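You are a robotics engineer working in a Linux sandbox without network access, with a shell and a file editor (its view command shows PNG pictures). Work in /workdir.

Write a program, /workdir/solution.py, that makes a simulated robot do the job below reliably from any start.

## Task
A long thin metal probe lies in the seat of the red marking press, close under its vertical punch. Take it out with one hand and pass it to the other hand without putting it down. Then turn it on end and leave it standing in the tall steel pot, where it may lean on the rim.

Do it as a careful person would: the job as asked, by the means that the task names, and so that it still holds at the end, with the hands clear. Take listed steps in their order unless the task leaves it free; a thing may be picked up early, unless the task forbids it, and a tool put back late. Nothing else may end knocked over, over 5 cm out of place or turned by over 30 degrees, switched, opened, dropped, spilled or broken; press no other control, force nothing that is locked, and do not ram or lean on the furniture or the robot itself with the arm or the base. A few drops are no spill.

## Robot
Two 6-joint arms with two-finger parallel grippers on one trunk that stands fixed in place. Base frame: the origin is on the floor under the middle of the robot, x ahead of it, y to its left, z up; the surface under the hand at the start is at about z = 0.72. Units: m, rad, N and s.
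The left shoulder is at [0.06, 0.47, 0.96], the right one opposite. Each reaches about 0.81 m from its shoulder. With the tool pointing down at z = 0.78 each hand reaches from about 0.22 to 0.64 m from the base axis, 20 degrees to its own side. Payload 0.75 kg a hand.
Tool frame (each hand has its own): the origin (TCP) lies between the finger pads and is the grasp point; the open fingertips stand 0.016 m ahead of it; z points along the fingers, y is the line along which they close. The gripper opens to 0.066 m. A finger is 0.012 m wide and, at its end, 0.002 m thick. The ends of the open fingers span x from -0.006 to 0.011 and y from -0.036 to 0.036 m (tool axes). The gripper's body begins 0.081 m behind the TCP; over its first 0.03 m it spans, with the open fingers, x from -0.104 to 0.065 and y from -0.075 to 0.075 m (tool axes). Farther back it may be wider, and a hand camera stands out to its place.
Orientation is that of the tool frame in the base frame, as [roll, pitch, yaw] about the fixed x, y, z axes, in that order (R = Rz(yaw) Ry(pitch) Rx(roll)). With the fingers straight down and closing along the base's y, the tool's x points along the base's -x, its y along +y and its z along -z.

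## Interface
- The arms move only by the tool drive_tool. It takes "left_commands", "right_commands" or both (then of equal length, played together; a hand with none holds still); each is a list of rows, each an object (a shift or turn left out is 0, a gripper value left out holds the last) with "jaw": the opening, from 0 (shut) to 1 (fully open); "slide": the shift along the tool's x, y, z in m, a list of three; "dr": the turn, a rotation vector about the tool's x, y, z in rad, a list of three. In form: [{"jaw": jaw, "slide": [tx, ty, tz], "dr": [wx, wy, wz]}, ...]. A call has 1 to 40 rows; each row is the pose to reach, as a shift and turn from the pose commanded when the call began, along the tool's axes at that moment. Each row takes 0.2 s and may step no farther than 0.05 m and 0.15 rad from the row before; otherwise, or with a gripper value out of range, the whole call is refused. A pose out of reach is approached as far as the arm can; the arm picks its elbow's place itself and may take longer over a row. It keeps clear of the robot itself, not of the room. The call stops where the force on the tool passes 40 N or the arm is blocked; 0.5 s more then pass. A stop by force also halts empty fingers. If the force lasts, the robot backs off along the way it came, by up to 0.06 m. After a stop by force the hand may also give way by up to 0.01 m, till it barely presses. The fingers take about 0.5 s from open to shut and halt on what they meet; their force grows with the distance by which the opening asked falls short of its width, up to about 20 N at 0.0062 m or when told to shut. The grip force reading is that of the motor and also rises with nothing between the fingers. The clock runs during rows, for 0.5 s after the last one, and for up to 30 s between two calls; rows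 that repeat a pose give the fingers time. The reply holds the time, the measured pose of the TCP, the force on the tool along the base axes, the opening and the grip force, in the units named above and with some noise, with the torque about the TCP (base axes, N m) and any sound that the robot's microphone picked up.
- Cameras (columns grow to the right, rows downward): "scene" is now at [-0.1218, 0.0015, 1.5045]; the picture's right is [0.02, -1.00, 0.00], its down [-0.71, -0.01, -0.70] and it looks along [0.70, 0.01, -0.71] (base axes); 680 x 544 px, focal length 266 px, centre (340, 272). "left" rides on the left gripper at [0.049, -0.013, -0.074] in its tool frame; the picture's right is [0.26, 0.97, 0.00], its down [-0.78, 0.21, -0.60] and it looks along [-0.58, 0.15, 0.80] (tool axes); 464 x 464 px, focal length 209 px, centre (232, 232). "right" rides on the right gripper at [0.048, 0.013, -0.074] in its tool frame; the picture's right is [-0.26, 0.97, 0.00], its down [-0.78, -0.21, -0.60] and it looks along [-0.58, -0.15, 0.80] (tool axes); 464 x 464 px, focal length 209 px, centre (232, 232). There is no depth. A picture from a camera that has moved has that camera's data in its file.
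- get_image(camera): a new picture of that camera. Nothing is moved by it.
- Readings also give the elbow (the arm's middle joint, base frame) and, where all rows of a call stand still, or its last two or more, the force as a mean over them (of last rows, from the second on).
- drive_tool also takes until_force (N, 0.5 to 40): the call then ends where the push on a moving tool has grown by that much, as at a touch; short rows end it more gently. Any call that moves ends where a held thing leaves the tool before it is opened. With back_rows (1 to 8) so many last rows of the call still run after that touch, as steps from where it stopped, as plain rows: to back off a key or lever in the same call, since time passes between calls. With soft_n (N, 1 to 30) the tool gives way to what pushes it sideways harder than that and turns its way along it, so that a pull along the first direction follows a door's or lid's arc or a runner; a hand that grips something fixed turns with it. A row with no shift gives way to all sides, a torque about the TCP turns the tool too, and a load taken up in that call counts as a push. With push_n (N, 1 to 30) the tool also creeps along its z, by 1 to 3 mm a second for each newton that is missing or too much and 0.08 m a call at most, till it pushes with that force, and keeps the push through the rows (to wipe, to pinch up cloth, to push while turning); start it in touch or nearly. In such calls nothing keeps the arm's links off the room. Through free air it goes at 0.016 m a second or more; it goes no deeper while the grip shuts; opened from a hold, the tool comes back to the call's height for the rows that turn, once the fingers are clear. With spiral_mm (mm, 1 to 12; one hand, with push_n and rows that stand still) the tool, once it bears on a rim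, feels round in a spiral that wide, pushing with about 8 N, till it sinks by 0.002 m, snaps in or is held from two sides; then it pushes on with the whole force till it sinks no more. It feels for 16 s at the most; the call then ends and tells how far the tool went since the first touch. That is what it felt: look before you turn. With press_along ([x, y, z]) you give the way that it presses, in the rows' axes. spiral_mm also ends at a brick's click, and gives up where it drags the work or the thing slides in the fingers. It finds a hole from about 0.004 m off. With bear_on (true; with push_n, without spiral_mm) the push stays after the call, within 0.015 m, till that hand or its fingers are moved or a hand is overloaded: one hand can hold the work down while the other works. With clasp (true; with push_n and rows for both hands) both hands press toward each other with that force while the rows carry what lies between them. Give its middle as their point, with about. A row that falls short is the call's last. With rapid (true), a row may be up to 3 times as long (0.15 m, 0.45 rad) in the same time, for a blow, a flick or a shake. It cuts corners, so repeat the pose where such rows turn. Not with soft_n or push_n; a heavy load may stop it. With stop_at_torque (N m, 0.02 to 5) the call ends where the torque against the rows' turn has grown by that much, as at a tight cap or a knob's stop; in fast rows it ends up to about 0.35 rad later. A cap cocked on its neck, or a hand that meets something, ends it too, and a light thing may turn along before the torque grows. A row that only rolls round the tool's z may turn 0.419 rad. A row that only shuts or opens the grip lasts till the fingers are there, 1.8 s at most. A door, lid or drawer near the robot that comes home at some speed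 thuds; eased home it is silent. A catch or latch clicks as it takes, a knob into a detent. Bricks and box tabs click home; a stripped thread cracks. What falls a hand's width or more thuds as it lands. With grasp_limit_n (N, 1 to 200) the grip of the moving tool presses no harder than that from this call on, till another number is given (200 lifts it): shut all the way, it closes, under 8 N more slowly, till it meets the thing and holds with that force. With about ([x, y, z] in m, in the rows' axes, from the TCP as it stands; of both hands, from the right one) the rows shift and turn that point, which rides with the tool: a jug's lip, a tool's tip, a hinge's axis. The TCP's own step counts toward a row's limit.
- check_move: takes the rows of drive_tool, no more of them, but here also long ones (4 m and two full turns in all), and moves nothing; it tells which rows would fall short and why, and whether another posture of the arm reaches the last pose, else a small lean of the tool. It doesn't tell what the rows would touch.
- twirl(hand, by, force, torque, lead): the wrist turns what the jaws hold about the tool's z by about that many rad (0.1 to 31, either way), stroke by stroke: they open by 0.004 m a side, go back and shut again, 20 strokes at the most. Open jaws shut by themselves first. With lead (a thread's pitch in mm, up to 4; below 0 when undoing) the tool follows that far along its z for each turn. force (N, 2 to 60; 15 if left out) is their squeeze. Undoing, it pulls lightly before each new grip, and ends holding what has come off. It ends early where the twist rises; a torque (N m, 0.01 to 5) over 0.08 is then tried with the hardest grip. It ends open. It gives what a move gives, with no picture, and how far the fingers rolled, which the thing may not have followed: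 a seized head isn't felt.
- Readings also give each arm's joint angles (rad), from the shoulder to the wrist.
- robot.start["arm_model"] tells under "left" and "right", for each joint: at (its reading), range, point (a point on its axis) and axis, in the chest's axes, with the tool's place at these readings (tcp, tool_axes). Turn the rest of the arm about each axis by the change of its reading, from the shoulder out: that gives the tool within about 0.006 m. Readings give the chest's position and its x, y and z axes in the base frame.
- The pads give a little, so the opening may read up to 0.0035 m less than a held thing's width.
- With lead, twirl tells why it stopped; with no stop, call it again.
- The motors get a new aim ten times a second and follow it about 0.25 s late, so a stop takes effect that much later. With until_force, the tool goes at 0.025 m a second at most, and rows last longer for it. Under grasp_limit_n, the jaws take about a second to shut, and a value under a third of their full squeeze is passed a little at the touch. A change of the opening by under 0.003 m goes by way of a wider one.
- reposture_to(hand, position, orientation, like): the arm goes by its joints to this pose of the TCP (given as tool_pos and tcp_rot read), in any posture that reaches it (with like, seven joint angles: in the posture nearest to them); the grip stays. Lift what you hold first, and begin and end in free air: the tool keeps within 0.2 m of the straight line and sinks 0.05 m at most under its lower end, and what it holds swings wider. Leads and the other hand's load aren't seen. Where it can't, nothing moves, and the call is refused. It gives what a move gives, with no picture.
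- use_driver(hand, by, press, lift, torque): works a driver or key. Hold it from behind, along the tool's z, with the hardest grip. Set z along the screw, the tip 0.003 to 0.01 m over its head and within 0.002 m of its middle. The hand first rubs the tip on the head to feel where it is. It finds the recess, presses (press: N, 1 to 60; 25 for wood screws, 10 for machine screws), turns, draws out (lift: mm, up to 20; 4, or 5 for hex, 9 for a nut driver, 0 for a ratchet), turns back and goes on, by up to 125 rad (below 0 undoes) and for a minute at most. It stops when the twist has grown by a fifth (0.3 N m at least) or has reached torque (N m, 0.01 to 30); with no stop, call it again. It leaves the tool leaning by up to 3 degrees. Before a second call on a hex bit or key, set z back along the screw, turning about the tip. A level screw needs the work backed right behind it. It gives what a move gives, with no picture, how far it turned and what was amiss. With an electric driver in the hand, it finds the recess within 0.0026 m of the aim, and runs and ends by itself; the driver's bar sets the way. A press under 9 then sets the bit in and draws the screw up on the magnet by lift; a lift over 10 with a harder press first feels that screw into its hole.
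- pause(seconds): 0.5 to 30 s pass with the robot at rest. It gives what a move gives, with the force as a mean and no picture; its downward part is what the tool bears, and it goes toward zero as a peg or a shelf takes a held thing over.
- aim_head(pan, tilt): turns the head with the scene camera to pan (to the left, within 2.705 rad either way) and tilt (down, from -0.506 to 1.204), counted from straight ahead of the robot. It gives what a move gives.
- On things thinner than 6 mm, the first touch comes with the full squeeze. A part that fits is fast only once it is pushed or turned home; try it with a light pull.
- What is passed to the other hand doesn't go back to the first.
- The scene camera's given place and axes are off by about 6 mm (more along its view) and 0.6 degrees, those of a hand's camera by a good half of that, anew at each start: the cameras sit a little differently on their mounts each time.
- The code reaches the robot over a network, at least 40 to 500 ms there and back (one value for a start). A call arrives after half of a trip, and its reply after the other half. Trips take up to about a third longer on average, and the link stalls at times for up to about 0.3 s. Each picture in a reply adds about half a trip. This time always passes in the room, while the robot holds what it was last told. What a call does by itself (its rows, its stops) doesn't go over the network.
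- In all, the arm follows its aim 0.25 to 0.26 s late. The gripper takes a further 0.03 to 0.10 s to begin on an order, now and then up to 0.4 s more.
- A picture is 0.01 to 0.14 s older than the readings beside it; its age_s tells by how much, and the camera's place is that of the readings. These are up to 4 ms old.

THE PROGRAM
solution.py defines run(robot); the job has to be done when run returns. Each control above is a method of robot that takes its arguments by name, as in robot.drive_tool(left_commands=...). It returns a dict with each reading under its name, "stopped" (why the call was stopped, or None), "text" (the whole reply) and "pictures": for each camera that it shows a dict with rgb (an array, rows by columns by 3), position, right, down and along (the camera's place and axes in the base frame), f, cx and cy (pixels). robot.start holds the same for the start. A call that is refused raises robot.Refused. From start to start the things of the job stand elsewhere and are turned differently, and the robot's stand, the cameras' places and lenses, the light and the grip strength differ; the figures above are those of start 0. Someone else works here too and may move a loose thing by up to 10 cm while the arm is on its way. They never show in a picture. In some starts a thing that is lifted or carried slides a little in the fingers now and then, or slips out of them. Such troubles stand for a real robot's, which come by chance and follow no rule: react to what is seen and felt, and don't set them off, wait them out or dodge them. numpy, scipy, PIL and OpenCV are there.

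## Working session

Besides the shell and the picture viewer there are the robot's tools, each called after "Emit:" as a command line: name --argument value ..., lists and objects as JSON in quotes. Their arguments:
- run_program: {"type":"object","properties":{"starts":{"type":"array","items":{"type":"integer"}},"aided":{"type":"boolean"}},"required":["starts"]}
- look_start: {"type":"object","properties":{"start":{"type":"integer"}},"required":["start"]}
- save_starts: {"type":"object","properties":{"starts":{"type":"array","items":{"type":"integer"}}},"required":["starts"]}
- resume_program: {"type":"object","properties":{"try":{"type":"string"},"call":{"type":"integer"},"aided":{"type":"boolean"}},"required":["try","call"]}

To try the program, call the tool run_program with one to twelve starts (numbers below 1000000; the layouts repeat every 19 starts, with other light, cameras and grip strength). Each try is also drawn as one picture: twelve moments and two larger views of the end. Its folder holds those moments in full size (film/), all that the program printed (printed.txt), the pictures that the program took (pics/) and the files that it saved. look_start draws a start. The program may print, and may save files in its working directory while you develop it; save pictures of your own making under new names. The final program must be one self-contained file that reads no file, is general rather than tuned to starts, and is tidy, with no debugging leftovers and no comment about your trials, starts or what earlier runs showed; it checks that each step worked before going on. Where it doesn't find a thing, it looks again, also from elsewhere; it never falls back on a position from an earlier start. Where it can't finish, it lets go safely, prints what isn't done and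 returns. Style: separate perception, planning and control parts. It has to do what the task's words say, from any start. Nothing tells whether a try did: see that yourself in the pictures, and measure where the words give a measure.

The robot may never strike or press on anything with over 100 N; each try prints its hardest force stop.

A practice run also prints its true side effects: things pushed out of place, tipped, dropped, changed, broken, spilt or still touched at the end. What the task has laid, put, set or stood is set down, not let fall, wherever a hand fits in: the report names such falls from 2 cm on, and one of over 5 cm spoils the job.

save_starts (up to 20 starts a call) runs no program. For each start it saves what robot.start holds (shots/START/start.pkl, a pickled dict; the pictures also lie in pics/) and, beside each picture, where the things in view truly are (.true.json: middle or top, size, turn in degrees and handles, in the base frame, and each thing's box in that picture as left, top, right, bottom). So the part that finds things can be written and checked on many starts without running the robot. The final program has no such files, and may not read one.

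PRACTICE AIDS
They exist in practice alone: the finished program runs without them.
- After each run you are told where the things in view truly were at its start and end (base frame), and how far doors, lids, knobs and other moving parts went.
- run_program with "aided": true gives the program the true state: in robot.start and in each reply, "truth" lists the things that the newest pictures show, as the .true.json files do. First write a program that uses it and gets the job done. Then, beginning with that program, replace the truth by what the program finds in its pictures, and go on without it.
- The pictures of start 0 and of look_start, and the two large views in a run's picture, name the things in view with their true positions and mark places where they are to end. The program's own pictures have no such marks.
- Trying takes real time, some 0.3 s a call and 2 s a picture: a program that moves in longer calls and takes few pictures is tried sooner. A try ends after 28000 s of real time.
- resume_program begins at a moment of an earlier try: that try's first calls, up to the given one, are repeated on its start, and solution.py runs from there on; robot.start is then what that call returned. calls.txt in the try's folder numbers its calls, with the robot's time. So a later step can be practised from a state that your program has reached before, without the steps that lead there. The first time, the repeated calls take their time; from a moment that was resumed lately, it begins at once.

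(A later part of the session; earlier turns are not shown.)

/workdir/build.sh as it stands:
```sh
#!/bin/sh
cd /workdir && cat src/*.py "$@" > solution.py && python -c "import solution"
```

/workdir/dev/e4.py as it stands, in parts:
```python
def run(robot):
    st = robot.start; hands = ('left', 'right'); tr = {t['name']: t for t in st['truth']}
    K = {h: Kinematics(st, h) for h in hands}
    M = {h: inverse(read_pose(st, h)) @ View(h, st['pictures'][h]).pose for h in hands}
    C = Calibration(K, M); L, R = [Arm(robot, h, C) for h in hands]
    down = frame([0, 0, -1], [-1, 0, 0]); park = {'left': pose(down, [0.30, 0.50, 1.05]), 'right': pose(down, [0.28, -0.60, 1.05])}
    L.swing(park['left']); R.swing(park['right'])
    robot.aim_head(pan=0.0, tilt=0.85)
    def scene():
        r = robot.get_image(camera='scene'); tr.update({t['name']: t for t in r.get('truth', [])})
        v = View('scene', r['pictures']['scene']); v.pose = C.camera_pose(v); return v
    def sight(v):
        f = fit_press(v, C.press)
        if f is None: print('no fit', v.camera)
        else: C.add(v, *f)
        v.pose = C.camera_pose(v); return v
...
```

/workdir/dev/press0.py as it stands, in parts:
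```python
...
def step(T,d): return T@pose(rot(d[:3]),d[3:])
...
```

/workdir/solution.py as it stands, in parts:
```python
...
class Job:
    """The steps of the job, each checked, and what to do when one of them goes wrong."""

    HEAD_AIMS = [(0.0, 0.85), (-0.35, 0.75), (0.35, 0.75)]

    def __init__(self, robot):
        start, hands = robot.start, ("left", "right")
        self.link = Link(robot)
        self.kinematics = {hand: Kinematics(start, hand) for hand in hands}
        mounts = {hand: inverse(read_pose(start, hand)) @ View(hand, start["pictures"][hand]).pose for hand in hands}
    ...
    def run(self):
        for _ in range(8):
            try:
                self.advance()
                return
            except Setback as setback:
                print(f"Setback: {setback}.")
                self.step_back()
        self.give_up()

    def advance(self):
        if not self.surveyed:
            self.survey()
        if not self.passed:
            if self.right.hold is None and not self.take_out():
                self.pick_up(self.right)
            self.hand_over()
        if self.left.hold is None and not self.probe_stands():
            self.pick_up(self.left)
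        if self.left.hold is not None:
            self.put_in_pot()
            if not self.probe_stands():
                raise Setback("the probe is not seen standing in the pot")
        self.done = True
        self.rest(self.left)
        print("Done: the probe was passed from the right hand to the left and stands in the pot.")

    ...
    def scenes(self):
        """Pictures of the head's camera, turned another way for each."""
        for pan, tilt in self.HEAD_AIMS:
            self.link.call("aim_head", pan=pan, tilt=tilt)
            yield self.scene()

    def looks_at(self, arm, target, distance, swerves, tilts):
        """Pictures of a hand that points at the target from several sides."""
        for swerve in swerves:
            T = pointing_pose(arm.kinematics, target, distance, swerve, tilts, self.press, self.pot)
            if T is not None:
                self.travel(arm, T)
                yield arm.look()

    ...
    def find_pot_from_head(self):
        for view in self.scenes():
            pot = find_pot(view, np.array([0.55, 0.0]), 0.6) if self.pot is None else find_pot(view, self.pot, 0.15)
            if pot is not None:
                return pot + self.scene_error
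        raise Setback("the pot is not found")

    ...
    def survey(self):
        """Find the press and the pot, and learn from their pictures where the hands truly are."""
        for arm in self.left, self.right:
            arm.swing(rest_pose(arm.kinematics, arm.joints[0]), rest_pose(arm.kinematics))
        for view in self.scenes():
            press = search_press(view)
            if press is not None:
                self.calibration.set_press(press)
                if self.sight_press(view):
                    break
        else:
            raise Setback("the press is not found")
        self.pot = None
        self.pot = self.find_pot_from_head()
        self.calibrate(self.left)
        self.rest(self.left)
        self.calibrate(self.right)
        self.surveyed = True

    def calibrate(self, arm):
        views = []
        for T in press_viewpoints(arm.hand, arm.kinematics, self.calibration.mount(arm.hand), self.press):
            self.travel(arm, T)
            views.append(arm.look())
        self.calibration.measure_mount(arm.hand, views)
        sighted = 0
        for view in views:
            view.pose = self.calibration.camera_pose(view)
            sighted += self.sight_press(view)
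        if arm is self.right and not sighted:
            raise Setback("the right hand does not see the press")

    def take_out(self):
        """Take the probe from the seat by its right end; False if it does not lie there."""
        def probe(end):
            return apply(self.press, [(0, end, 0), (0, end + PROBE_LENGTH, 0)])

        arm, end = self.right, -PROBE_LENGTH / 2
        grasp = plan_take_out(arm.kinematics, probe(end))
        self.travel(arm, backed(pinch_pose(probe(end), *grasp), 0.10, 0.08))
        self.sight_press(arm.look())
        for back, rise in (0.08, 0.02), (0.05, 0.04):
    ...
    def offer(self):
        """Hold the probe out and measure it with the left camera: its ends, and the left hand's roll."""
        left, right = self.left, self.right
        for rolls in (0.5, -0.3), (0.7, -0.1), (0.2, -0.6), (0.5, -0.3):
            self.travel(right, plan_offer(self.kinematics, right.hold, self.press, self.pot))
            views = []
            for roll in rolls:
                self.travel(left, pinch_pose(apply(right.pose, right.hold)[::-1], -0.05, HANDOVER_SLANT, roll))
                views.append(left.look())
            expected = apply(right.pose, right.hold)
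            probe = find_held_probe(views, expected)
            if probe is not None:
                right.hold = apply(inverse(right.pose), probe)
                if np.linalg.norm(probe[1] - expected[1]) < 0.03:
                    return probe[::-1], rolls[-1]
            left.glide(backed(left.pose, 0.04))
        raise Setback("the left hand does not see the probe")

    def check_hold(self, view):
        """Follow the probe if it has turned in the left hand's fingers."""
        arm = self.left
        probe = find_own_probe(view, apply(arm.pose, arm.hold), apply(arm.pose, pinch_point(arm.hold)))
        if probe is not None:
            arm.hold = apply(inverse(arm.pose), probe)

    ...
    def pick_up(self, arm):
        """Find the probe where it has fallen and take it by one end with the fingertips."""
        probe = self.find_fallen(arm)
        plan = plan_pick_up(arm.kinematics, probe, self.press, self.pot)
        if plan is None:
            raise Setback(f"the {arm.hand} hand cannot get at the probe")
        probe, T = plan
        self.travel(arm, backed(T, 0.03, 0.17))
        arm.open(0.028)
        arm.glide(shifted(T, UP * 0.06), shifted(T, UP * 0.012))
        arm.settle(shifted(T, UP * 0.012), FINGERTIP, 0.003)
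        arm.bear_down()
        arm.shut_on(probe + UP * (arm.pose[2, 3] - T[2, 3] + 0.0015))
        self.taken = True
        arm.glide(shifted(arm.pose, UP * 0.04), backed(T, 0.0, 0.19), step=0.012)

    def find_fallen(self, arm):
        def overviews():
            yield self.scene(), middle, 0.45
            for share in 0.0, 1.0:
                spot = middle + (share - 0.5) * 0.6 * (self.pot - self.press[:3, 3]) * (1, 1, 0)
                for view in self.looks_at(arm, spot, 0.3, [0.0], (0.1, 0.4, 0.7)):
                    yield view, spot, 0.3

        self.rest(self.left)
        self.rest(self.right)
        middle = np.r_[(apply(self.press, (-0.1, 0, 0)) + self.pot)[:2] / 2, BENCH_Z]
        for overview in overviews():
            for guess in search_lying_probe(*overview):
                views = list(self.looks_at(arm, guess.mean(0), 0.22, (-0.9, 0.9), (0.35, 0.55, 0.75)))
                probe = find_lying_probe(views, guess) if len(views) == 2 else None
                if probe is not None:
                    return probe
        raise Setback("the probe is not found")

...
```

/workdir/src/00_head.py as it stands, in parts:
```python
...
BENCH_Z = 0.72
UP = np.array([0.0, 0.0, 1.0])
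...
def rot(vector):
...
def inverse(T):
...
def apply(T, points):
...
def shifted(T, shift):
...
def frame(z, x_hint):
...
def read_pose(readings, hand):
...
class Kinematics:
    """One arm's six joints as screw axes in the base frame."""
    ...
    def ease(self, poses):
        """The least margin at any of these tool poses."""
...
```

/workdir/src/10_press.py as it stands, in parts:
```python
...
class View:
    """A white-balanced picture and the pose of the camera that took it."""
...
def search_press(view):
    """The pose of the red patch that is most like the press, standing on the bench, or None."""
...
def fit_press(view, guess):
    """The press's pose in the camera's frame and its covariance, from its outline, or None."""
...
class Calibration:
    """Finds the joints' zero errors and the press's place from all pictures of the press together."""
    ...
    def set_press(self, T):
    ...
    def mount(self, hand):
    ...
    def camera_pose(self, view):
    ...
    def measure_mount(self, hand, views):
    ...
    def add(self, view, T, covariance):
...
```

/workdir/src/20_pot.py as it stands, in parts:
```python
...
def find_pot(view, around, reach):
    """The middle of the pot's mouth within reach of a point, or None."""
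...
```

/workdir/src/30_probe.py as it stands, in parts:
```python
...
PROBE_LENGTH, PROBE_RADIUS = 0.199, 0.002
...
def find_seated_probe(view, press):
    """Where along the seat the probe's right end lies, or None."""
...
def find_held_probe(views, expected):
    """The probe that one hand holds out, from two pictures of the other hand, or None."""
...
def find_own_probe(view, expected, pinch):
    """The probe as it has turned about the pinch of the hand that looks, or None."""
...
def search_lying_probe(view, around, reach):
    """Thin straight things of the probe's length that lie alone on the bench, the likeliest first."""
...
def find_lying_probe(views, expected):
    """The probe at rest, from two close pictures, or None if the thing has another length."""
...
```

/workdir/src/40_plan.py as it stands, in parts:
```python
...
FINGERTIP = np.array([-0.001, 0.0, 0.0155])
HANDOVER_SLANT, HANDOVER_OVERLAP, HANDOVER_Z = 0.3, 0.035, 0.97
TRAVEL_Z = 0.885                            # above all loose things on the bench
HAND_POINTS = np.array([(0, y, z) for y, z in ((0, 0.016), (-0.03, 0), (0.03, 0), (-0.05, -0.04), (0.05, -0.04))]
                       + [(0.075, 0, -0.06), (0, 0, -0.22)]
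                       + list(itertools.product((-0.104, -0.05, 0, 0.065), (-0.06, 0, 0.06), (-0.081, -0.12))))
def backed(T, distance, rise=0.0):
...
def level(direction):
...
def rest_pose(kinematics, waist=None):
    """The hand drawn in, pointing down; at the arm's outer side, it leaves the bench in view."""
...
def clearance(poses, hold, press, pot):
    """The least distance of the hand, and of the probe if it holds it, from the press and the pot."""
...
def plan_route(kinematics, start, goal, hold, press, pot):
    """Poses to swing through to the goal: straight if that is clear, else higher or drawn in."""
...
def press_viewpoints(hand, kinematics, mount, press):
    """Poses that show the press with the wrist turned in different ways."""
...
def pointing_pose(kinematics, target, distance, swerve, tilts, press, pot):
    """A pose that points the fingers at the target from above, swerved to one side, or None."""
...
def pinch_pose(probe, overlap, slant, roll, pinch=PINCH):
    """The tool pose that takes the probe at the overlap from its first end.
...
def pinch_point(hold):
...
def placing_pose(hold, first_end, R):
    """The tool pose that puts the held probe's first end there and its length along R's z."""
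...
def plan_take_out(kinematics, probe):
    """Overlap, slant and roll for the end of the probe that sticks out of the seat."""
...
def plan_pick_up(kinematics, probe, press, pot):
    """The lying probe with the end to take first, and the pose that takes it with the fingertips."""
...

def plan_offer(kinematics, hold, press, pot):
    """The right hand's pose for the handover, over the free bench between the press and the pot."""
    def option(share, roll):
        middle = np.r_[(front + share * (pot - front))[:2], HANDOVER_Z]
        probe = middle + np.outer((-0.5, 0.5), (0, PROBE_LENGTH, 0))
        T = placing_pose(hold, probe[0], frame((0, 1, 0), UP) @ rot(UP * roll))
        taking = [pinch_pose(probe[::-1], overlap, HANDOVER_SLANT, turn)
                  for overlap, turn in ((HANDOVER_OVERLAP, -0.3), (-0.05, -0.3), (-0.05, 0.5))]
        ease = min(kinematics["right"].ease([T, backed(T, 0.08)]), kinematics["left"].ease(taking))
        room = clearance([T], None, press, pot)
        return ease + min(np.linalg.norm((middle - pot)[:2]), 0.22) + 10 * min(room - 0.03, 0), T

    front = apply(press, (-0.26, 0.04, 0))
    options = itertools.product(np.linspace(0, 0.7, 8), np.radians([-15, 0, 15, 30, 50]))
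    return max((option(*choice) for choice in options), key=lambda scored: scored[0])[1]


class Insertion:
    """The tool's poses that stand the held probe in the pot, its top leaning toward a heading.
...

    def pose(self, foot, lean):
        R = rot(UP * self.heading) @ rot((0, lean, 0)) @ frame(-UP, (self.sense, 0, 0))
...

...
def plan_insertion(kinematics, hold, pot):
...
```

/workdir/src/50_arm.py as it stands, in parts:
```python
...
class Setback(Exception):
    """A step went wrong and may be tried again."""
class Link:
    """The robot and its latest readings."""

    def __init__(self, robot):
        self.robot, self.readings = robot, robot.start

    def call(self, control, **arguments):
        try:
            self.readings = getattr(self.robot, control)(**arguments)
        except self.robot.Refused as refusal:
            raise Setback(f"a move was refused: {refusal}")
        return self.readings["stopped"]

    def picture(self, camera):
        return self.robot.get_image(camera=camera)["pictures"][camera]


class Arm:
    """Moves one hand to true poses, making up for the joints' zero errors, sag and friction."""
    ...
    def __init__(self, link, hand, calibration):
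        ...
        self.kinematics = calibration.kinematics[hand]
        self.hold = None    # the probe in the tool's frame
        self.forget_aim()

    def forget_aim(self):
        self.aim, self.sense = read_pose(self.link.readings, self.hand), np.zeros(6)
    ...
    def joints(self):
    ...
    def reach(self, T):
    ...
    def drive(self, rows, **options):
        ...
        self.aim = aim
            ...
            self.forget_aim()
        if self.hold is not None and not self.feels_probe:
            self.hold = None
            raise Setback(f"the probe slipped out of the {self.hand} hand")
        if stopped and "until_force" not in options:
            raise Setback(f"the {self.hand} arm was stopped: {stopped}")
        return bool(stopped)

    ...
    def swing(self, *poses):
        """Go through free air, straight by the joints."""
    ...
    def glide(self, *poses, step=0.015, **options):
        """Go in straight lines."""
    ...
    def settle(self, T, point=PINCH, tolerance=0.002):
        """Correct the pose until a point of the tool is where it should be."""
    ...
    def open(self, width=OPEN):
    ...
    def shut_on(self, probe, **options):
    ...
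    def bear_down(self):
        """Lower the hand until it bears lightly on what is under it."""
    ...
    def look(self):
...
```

View /workdir/dev/v.png

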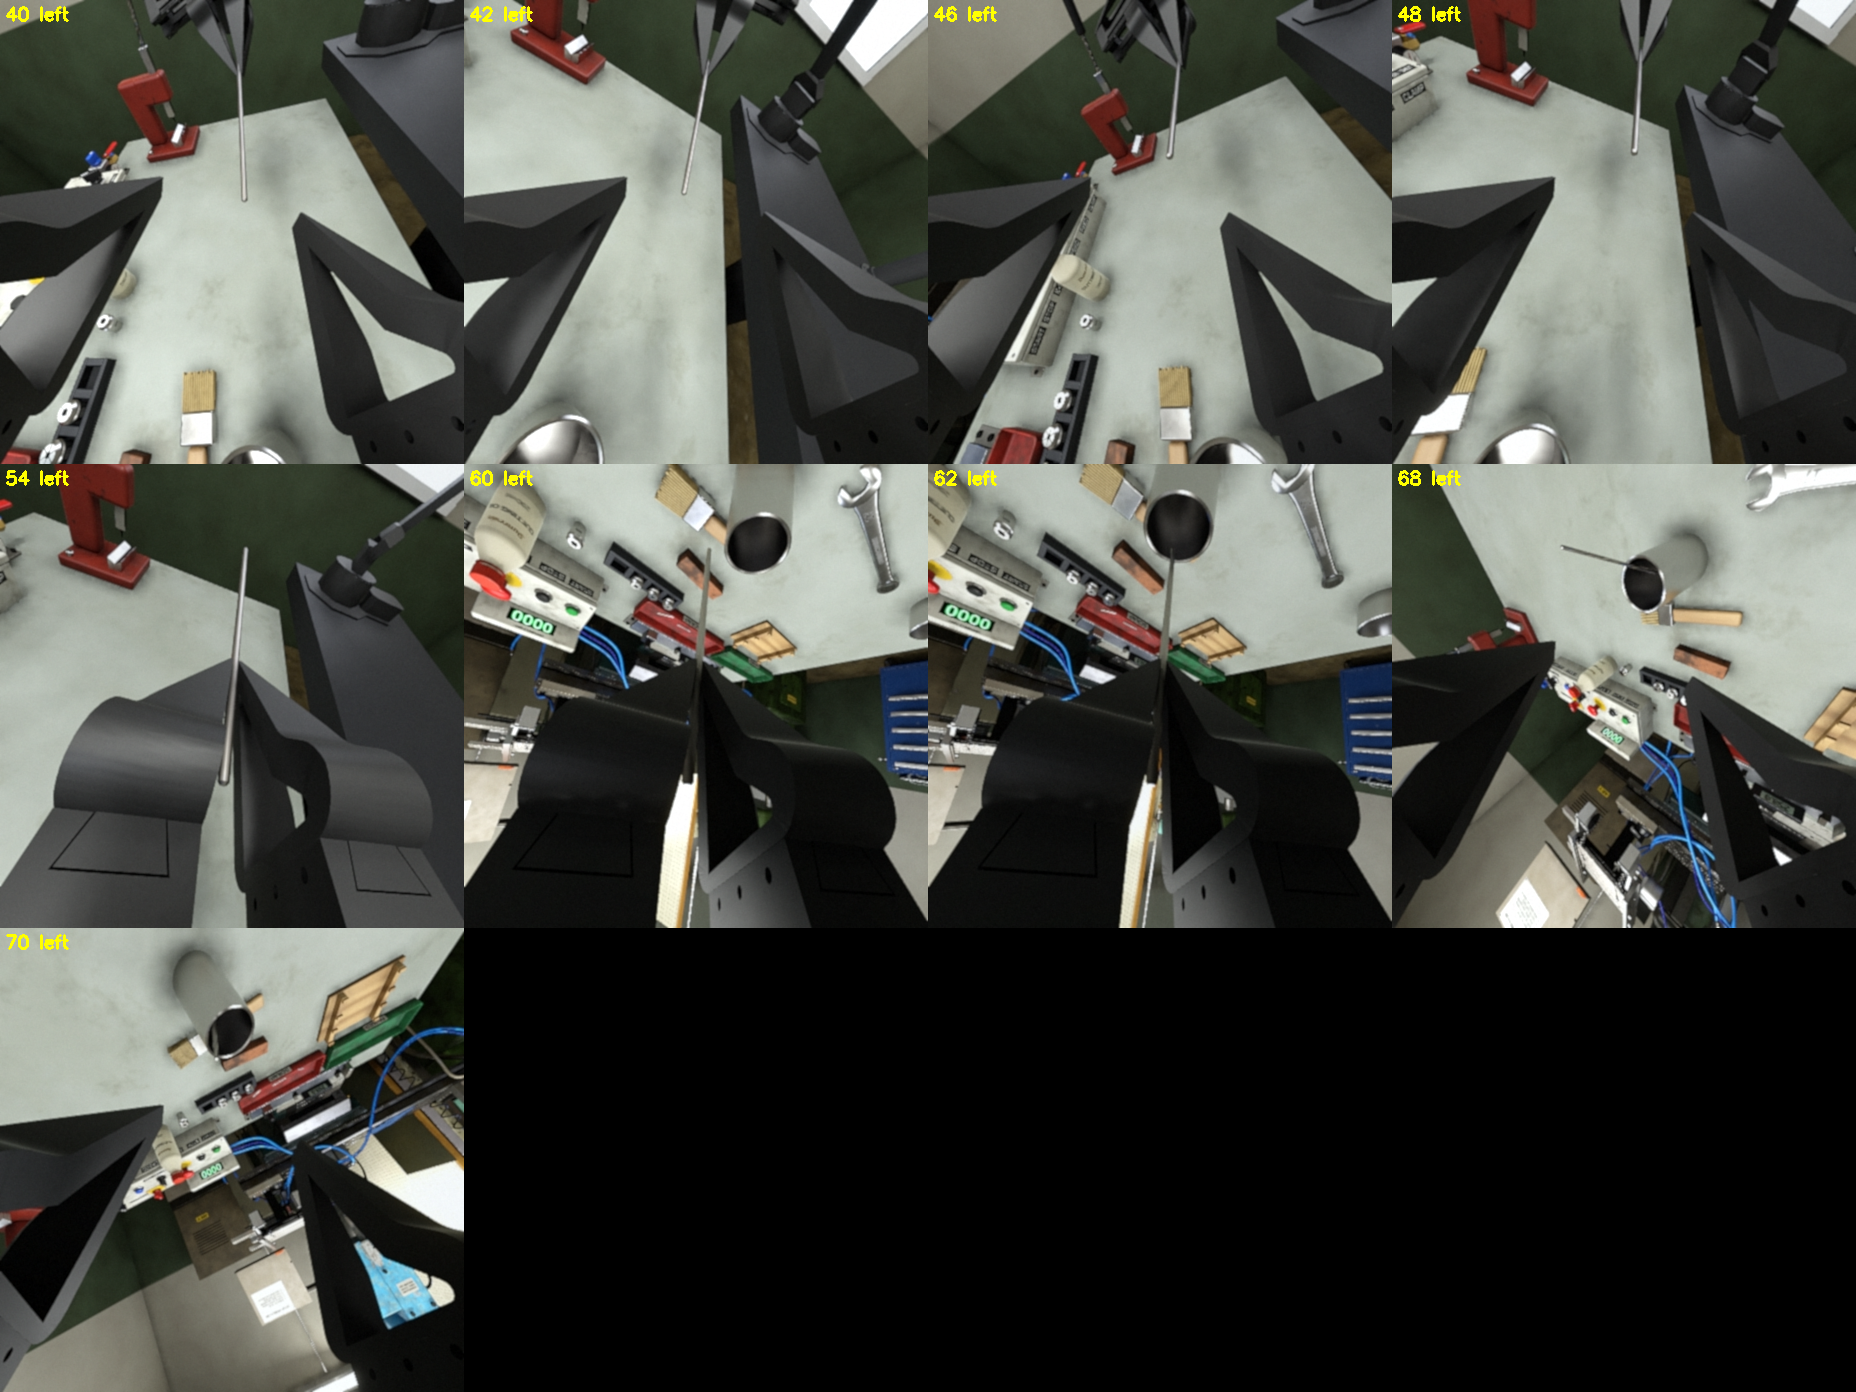

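```bash
cd /workdir && python - <<'E'
import re
def sub(f,a,b,n=1):
    s=open(f).read(); assert s.count(a)>=1,(f,a); open(f,'w').write(s.replace(a,b,n))

# ---- control
f='src/50_arm.py'
sub(f,'''    """The robot and its latest readings."""

    def __init__(self, robot):
        self.robot, self.readings = robot, robot.start

    def call(self, control, **arguments):
        try:
            self.readings = getattr(self.robot, control)(**arguments)
        except self.robot.Refused as refusal:
            raise Setback(f"a move was refused: {refusal}")
        return self.readings["stopped"]
''','''    """The robot, its latest readings, and the arms that go by them."""

    def __init__(self, robot):
        self.robot, self.readings, self.arms = robot, robot.start, []

    def call(self, control, **arguments):
        try:
            self.readings = getattr(self.robot, control)(**arguments)
        except self.robot.Refused as refusal:
            raise Setback(f"a move was refused: {refusal}")
        return self.readings.get("stopped")

    def check_grips(self):
        for arm in self.arms:
            if arm.hold is not None and not arm.feels_probe:
                arm.hold = None
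                raise Setback(f"the probe slipped out of the {arm.hand} hand")
''')
sub(f,'''        self.hold = None    # the probe in the tool's frame
        self.forget_aim()
''','''        self.hold = None    # the probe in the tool's frame
        self.forget_aim()
        link.arms.append(self)
''')
sub(f,'''        if self.hold is not None and not self.feels_probe:
            self.hold = None
            raise Setback(f"the probe slipped out of the {self.hand} hand")
''','''        self.link.check_grips()
''')

# ---- planning
f='src/40_plan.py'
sub(f,'''def plan_offer(''','''def free_spot(press, pot, share):
    """A point of the free bench, this share of the way from the press's front to the pot."""
    front = apply(press, (-0.26, 0.04, 0))
    return np.r_[(front + share * (pot - front))[:2], BENCH_Z]


def plan_lay_down(kinematics, hold, press, pot):
    """The pose that rests the held probe's tip on the free bench, as flat as the hand allows."""
    def option(share, heading, pitch):
        along = rot(UP * heading) @ (np.cos(pitch), 0, -np.sin(pitch))
        tip = free_spot(press, pot, share) + level(along) * PROBE_LENGTH / 2 + UP * 0.005
        T = placing_pose(hold, tip - along * PROBE_LENGTH, frame(along, UP))
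        room = min(clearance([T], hold, press, pot) - 0.02, apply(T, HAND_POINTS)[:, 2].min() - BENCH_Z - 0.01)
        return min(kinematics.ease([T, shifted(T, UP * 0.15)]), 0.15) + 20 * min(room, 0) - 0.2 * pitch, T

    options = itertools.product((0.2, 0.4), np.radians(range(0, 360, 30)), np.radians((5, 15, 25, 35)))
    return max((option(*choice) for choice in options), key=lambda scored: scored[0])[1]


def plan_offer(''')
sub(f,'''        middle = np.r_[(front + share * (pot - front))[:2], HANDOVER_Z]
''','''        middle = np.r_[free_spot(press, pot, share)[:2], HANDOVER_Z]
''')
sub(f,'''    front = apply(press, (-0.26, 0.04, 0))
    options = itertools.product(np.linspace''','''    options = itertools.product(np.linspace''')
E
cat > src/60_job.py <<'E'
class Job:
    """The steps of the job, each checked, and what to do when one of them goes wrong."""

    HEAD_AIMS = [(0.0, 0.85), (-0.35, 0.75), (0.35, 0.75)]
    ATTEMPTS = 8

    def __init__(self, robot):
        start, hands = robot.start, ("left", "right")
        self.link = Link(robot)
        self.kinematics = {hand: Kinematics(start, hand) for hand in hands}
        mounts = {hand: inverse(read_pose(start, hand)) @ View(hand, start["pictures"][hand]).pose for hand in hands}
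        self.calibration = Calibration(self.kinematics, mounts)
        self.left, self.right = (Arm(self.link, hand, self.calibration) for hand in hands)
        self.pot = None
        self.surveyed = self.taken = self.passed = self.stands = False

    @property
    def press(self):
        return self.calibration.press

    def run(self):
        for _ in range(self.ATTEMPTS):
            if attempt(self.advance):
                break
            for arm in self.left, self.right:
                attempt(self.step_back, arm)
        for arm in self.left, self.right:
            attempt(self.withdraw, arm)
        missing = [step for step, done in (("taking the probe out of the press", self.taken),
                                           ("passing it to the other hand", self.passed),
                                           ("standing it in the pot", self.stands)) if not done]
        print(f"Not done: {', '.join(missing)}." if missing else "Done: the probe stands in the pot.")

    def advance(self):
        """Carry on with the job from wherever it has got to."""
        if not self.surveyed:
            self.survey()
        if not self.passed:
            if self.right.hold is None and not self.take_out():
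                self.pick_up(self.right)
            self.hand_over()
        if self.left.hold is None:
            if self.check_standing():
                return
            self.pick_up(self.left)
        self.put_in_pot()
        if not self.check_standing():
            raise Setback("the probe is not seen standing in the pot")

    # ---- Moving and looking

    def travel(self, arm, T):
        arm.reach(T)
        arm.swing(*plan_route(arm.kinematics, arm.pose, T, arm.hold, self.press, self.pot))

    def rest(self, arm):
        if arm.hold is None and np.abs(arm.true_joints - arm.reach(rest_pose(arm.kinematics))).max() > 0.1:
            self.travel(arm, rest_pose(arm.kinematics))

    def scene(self):
        view = View("scene", self.link.picture("scene"))
        view.pose = self.calibration.camera_pose(view)
        return view

    def scenes(self):
        """Pictures of the head's camera, turned another way for each."""
        for pan, tilt in self.HEAD_AIMS:
            self.link.call("aim_head", pan=pan, tilt=tilt)
            yield self.scene()

    def looks_at(self, arm, target, distance, swerves, tilts):
        """Pictures of a hand that points at the target from several sides."""
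        for swerve in swerves:
            T = pointing_pose(arm.kinematics, target, distance, swerve, tilts, self.press, self.pot)
            if T is not None:
                self.travel(arm, T)
                yield arm.look()

    def sight_press(self, view):
        fit = fit_press(view, self.press)
        if fit is not None:
            self.calibration.add(view, *fit)
            view.pose = self.calibration.camera_pose(view)
        return fit is not None

    def sight_pot(self, view):
        pot = find_pot(view, np.array([0.55, 0.0]), 0.6) if self.pot is None else find_pot(view, self.pot, 0.14)
        if pot is not None:
            self.pot = pot
        return pot is not None

    # ---- Finding the press and the pot

    def survey(self):
        """Find both, and learn from the pictures of the press where the hands truly are."""
        for arm in self.left, self.right:
            arm.swing(rest_pose(arm.kinematics, arm.joints[0]), rest_pose(arm.kinematics))
        for view in self.scenes():
            press = search_press(view)
            if press is not None:
                self.calibration.set_press(press)
                if self.sight_press(view):
                    break
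        else:
            raise Setback("the press is not found")
        if not (self.sight_pot(view) or any(map(self.sight_pot, self.scenes()))):
            raise Setback("the pot is not found")
        self.calibrate(self.left)
        self.rest(self.left)
        self.calibrate(self.right)
        self.surveyed = True

    def calibrate(self, arm):
        views = []
        for T in press_viewpoints(arm.hand, arm.kinematics, self.calibration.mount(arm.hand), self.press):
            self.travel(arm, T)
            views.append(arm.look())
        self.calibration.measure_mount(arm.hand, views)
        sighted = 0
        for view in views:
            view.pose = self.calibration.camera_pose(view)
            sighted += self.sight_press(view)
        if arm is self.right and not sighted:
            raise Setback("the right hand does not see the press")

    # ---- Taking the probe out

    def take_out(self):
        """Take the probe from the seat by its right end; False if it does not lie there."""
        def probe(end=-PROBE_LENGTH / 2):
            return apply(self.press, [(0, end, 0), (0, end + PROBE_LENGTH, 0)])

        arm = self.right
        grasp = plan_take_out(arm.kinematics, probe())
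        self.travel(arm, backed(pinch_pose(probe(), *grasp), 0.10, 0.08))
        self.sight_press(arm.look())
        for back, rise in (0.08, 0.02), (0.05, 0.04):
            arm.glide(backed(pinch_pose(probe(), *grasp), back, rise))
            view = arm.look()
            self.sight_press(view)
            end = find_seated_probe(view, self.press)
            if end is not None:
                break
        else:
            arm.glide(backed(arm.pose, 0.05, 0.08))
            return False
        T = pinch_pose(probe(min(end, -0.095)), *grasp)
        arm.open(0.03)
        arm.glide(backed(T, 0.03))
        arm.settle(backed(T, 0.03), tolerance=0.004)
        arm.glide(T, step=0.008)
        arm.settle(T)
        arm.shut_on(probe(end))
        lifted, (back, left) = shifted(T, UP * 0.017), self.press[:3, :2].T
        arm.glide(lifted, step=0.006)
        arm.settle(lifted, arm.hold.mean(0), 0.005)
        arm.glide(shifted(lifted, -0.05 * back - 0.015 * left), step=0.01)
        self.taken = True
        arm.glide(shifted(lifted, -0.14 * back - 0.015 * left + 0.14 * UP), step=0.025)
        return True

    # ---- Passing it on

    def hand_over(self):
        def held():
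            return apply(right.pose, right.hold)[::-1]

        left, right = self.left, self.right
        roll = self.offer()
        left.glide(*(pinch_pose(held(), overlap, HANDOVER_SLANT, roll) for overlap in (-0.02, HANDOVER_OVERLAP)))
        left.settle(pinch_pose(held(), HANDOVER_OVERLAP, HANDOVER_SLANT, roll))
        left.shut_on(held())
        right.open()
        self.passed = True
        right.glide(backed(right.pose, 0.07, 0.01))
        self.rest(right)
        self.check_hold(left.look())

    def offer(self):
        """Hold the probe out and measure it with the left camera; tells the left hand's roll."""
        left, right = self.left, self.right
        for rolls in (0.5, -0.3), (0.7, -0.1), (0.2, -0.6), (0.5, -0.3):
            self.travel(right, plan_offer(self.kinematics, right.hold, self.press, self.pot))
            views = []
            for roll in rolls:
                self.travel(left, pinch_pose(apply(right.pose, right.hold)[::-1], -0.05, HANDOVER_SLANT, roll))
                views.append(left.look())
            expected = apply(right.pose, right.hold)
            probe = find_held_probe(views, expected)
            if probe is not None:
                right.hold = apply(inverse(right.pose), probe)
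                if np.linalg.norm(probe[1] - expected[1]) < 0.03:
                    return rolls[-1]
            left.glide(backed(left.pose, 0.04))
        raise Setback("the left hand does not see the probe")

    def check_hold(self, view):
        """Follow the probe if it has turned in the left hand's fingers."""
        arm = self.left
        probe = find_own_probe(view, apply(arm.pose, arm.hold), apply(arm.pose, pinch_point(arm.hold)))
        if probe is not None:
            arm.hold = apply(inverse(arm.pose), probe)

    # ---- Standing it in the pot

    def track_pot(self):
        """Look at the held probe and the pot, and tell how far the pot is from where it was."""
        arm, before = self.left, self.pot
        start, view = arm.pose, arm.look()
        self.check_hold(view)
        if not (self.sight_pot(view) or self.sight_pot(self.scene())):
            for shift in (0, 0.12, 0.05), (-0.1, 0, 0.05), (0, -0.12, 0.05), (0.1, 0, 0.05):
                if arm.kinematics.ease([shifted(start, shift)]) > 0:
                    self.travel(arm, shifted(start, shift))
                    if self.sight_pot(arm.look()) or any(map(self.sight_pot, self.scenes())):
                        break
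            else:
                raise Setback("the pot is not found")
            self.travel(arm, start)
        return np.linalg.norm(self.pot - before)

    def put_in_pot(self):
        arm, plan = self.left, None
        for _ in range(6):
            if plan is None:
                plan = plan_insertion(arm.kinematics, arm.hold, self.pot)
                self.travel(arm, plan.arrival)
            arm.glide(plan.beside)
            if self.track_pot() > 0.03:
                arm.glide(plan.arrival)
                plan = None
                continue
            plan = plan.renewed(arm.hold, self.pot)
            arm.glide(plan.above)
            arm.settle(plan.above, arm.hold[1], 0.004)
            self.track_pot()
            plan = plan.renewed(arm.hold, self.pot)
            if np.linalg.norm(apply(arm.pose, arm.hold[1]) - apply(plan.above, arm.hold[1])) < 0.012:
                break
        else:
            raise Setback("the probe cannot be brought over the pot")
        arm.glide(*plan.descent[:2], step=0.01)
        arm.look()
        arm.glide(plan.descent[2], step=0.01)
        arm.glide(plan.standing, step=0.005)
        arm.look()
        arm.open()
        arm.glide(backed(arm.pose, 0.04), plan.away)

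    def check_standing(self):
        self.rest(self.right)
        views = list(self.looks_at(self.left, self.pot + UP * 0.02, 0.2, (-0.9, 0.0, 0.9), (0.9, 0.7, 1.1, 0.5)))
        self.stands = True
        return self.stands

    # ---- When the probe has fallen

    def pick_up(self, arm):
        """Find the probe on the bench and take it by one end with the fingertips."""
        probe = self.find_fallen(arm)
        plan = plan_pick_up(arm.kinematics, probe, self.press, self.pot)
        if plan is None:
            raise Setback(f"the {arm.hand} hand cannot get at the probe")
        probe, T = plan
        self.travel(arm, backed(T, 0.03, 0.17))
        arm.open(0.028)
        arm.glide(shifted(T, UP * 0.06), shifted(T, UP * 0.012))
        arm.settle(shifted(T, UP * 0.012), FINGERTIP, 0.003)
        arm.bear_down()
        arm.shut_on(probe + UP * (arm.pose[2, 3] - T[2, 3] + 0.0015))
        self.taken = True
        arm.glide(shifted(arm.pose, UP * 0.04), backed(T, 0.0, 0.19), step=0.012)

    def find_fallen(self, arm):
        def overviews():
            yield self.scene(), middle, 0.45
            for share in 0.0, 1.0:
                spot = middle + (share - 0.5) * 0.6 * (self.pot - self.press[:3, 3]) * (1, 1, 0)
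                for view in self.looks_at(arm, spot, 0.3, [0.0], (0.1, 0.4, 0.7)):
                    yield view, spot, 0.3

        self.rest(self.left)
        self.rest(self.right)
        middle = np.r_[(apply(self.press, (-0.1, 0, 0)) + self.pot)[:2] / 2, BENCH_Z]
        for overview in overviews():
            for guess in search_lying_probe(*overview):
                views = list(self.looks_at(arm, guess.mean(0), 0.22, (-0.9, 0.9), (0.35, 0.55, 0.75)))
                probe = find_lying_probe(views, guess) if len(views) == 2 else None
                if probe is not None:
                    return probe
        raise Setback("the probe is not found")

    # ---- Backing off

    def step_back(self, arm):
        """Draw a hand back from whatever it is at."""
        if arm.hold is not None and self.taken:
            rise = TRAVEL_Z - apply(arm.pose, arm.hold)[:, 2].min()
            if rise > 0:
                arm.glide(shifted(arm.pose, UP * rise))
            return
        if arm.opening < 0.02:
            arm.open(0.03)
        if arm.pose[2, 3] < 1.0:
            arm.glide(backed(arm.pose, 0.07, 0.03))
        arm.open()

    def withdraw(self, arm):
        """Lay down what the hand still holds, and take it clear of the bench."""
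        if arm.hold is not None:
            T = plan_lay_down(arm.kinematics, arm.hold, self.press, self.pot)
            self.travel(arm, shifted(T, UP * 0.15))
            arm.glide(T)
            arm.open()
            arm.glide(backed(T, 0.03, 0.15))
        if self.pot is not None:
            self.rest(arm)


def attempt(step, *arguments):
    """Run a step and tell whether it went through."""
    try:
        step(*arguments)
    except Setback as setback:
        print(f"Setback: {setback}.")
        return False
    return True


def run(robot):
    Job(robot).run()
E
python - <<'E'
f='/workdir/src/40_plan.py'
s=open(f).read()
s=s.replace('''    def pose(self, foot, lean):''','''    def renewed(self, hold, pot):
        return Insertion(hold, pot, self.heading, self.sense)

    def pose(self, foot, lean):''')
open(f,'w').write(s)
E
cat > dev/logger.py <<'E'


# ---- development only
import pickle as _pickle, copy as _copy
_run = run
_JOB = []
_init = Job.__init__
def _init2(s, robot):
    _init(s, robot); _JOB.append(s)
Job.__init__ = _init2
import traceback as _tb
def _state():
    if not _JOB: return None
    j = _JOB[0]
    return _copy.deepcopy(dict(values=j.calibration.values, pot=j.pot, lh=j.left.hold, rh=j.right.hold,
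        where=[f.name for f in _tb.extract_stack() if f.name in vars(Job) or f.name in vars(Arm)]))
class _Logged:
    def __init__(s, robot):
        s._r = robot; s.start = robot.start; s.Refused = robot.Refused; s.log = [('start', {}, robot.start)]
    def __getattr__(s, name):
        f = getattr(s._r, name)
        def call(**kw):
            st = _state()
            r = f(**kw); r['_state'] = st; s.log.append((name, kw, r))
            if r.get('stopped'): print('   [stopped]', len(s.log)-1, r.get('time'), r['stopped'])
            return r
        return call
def run(robot):
    L = _Logged(robot)
    try:
        _run(L)
    finally:
        _pickle.dump(L.log, open('log.pkl', 'wb'))
E
./build.sh dev/logger.py
```

```text
(no output)
```

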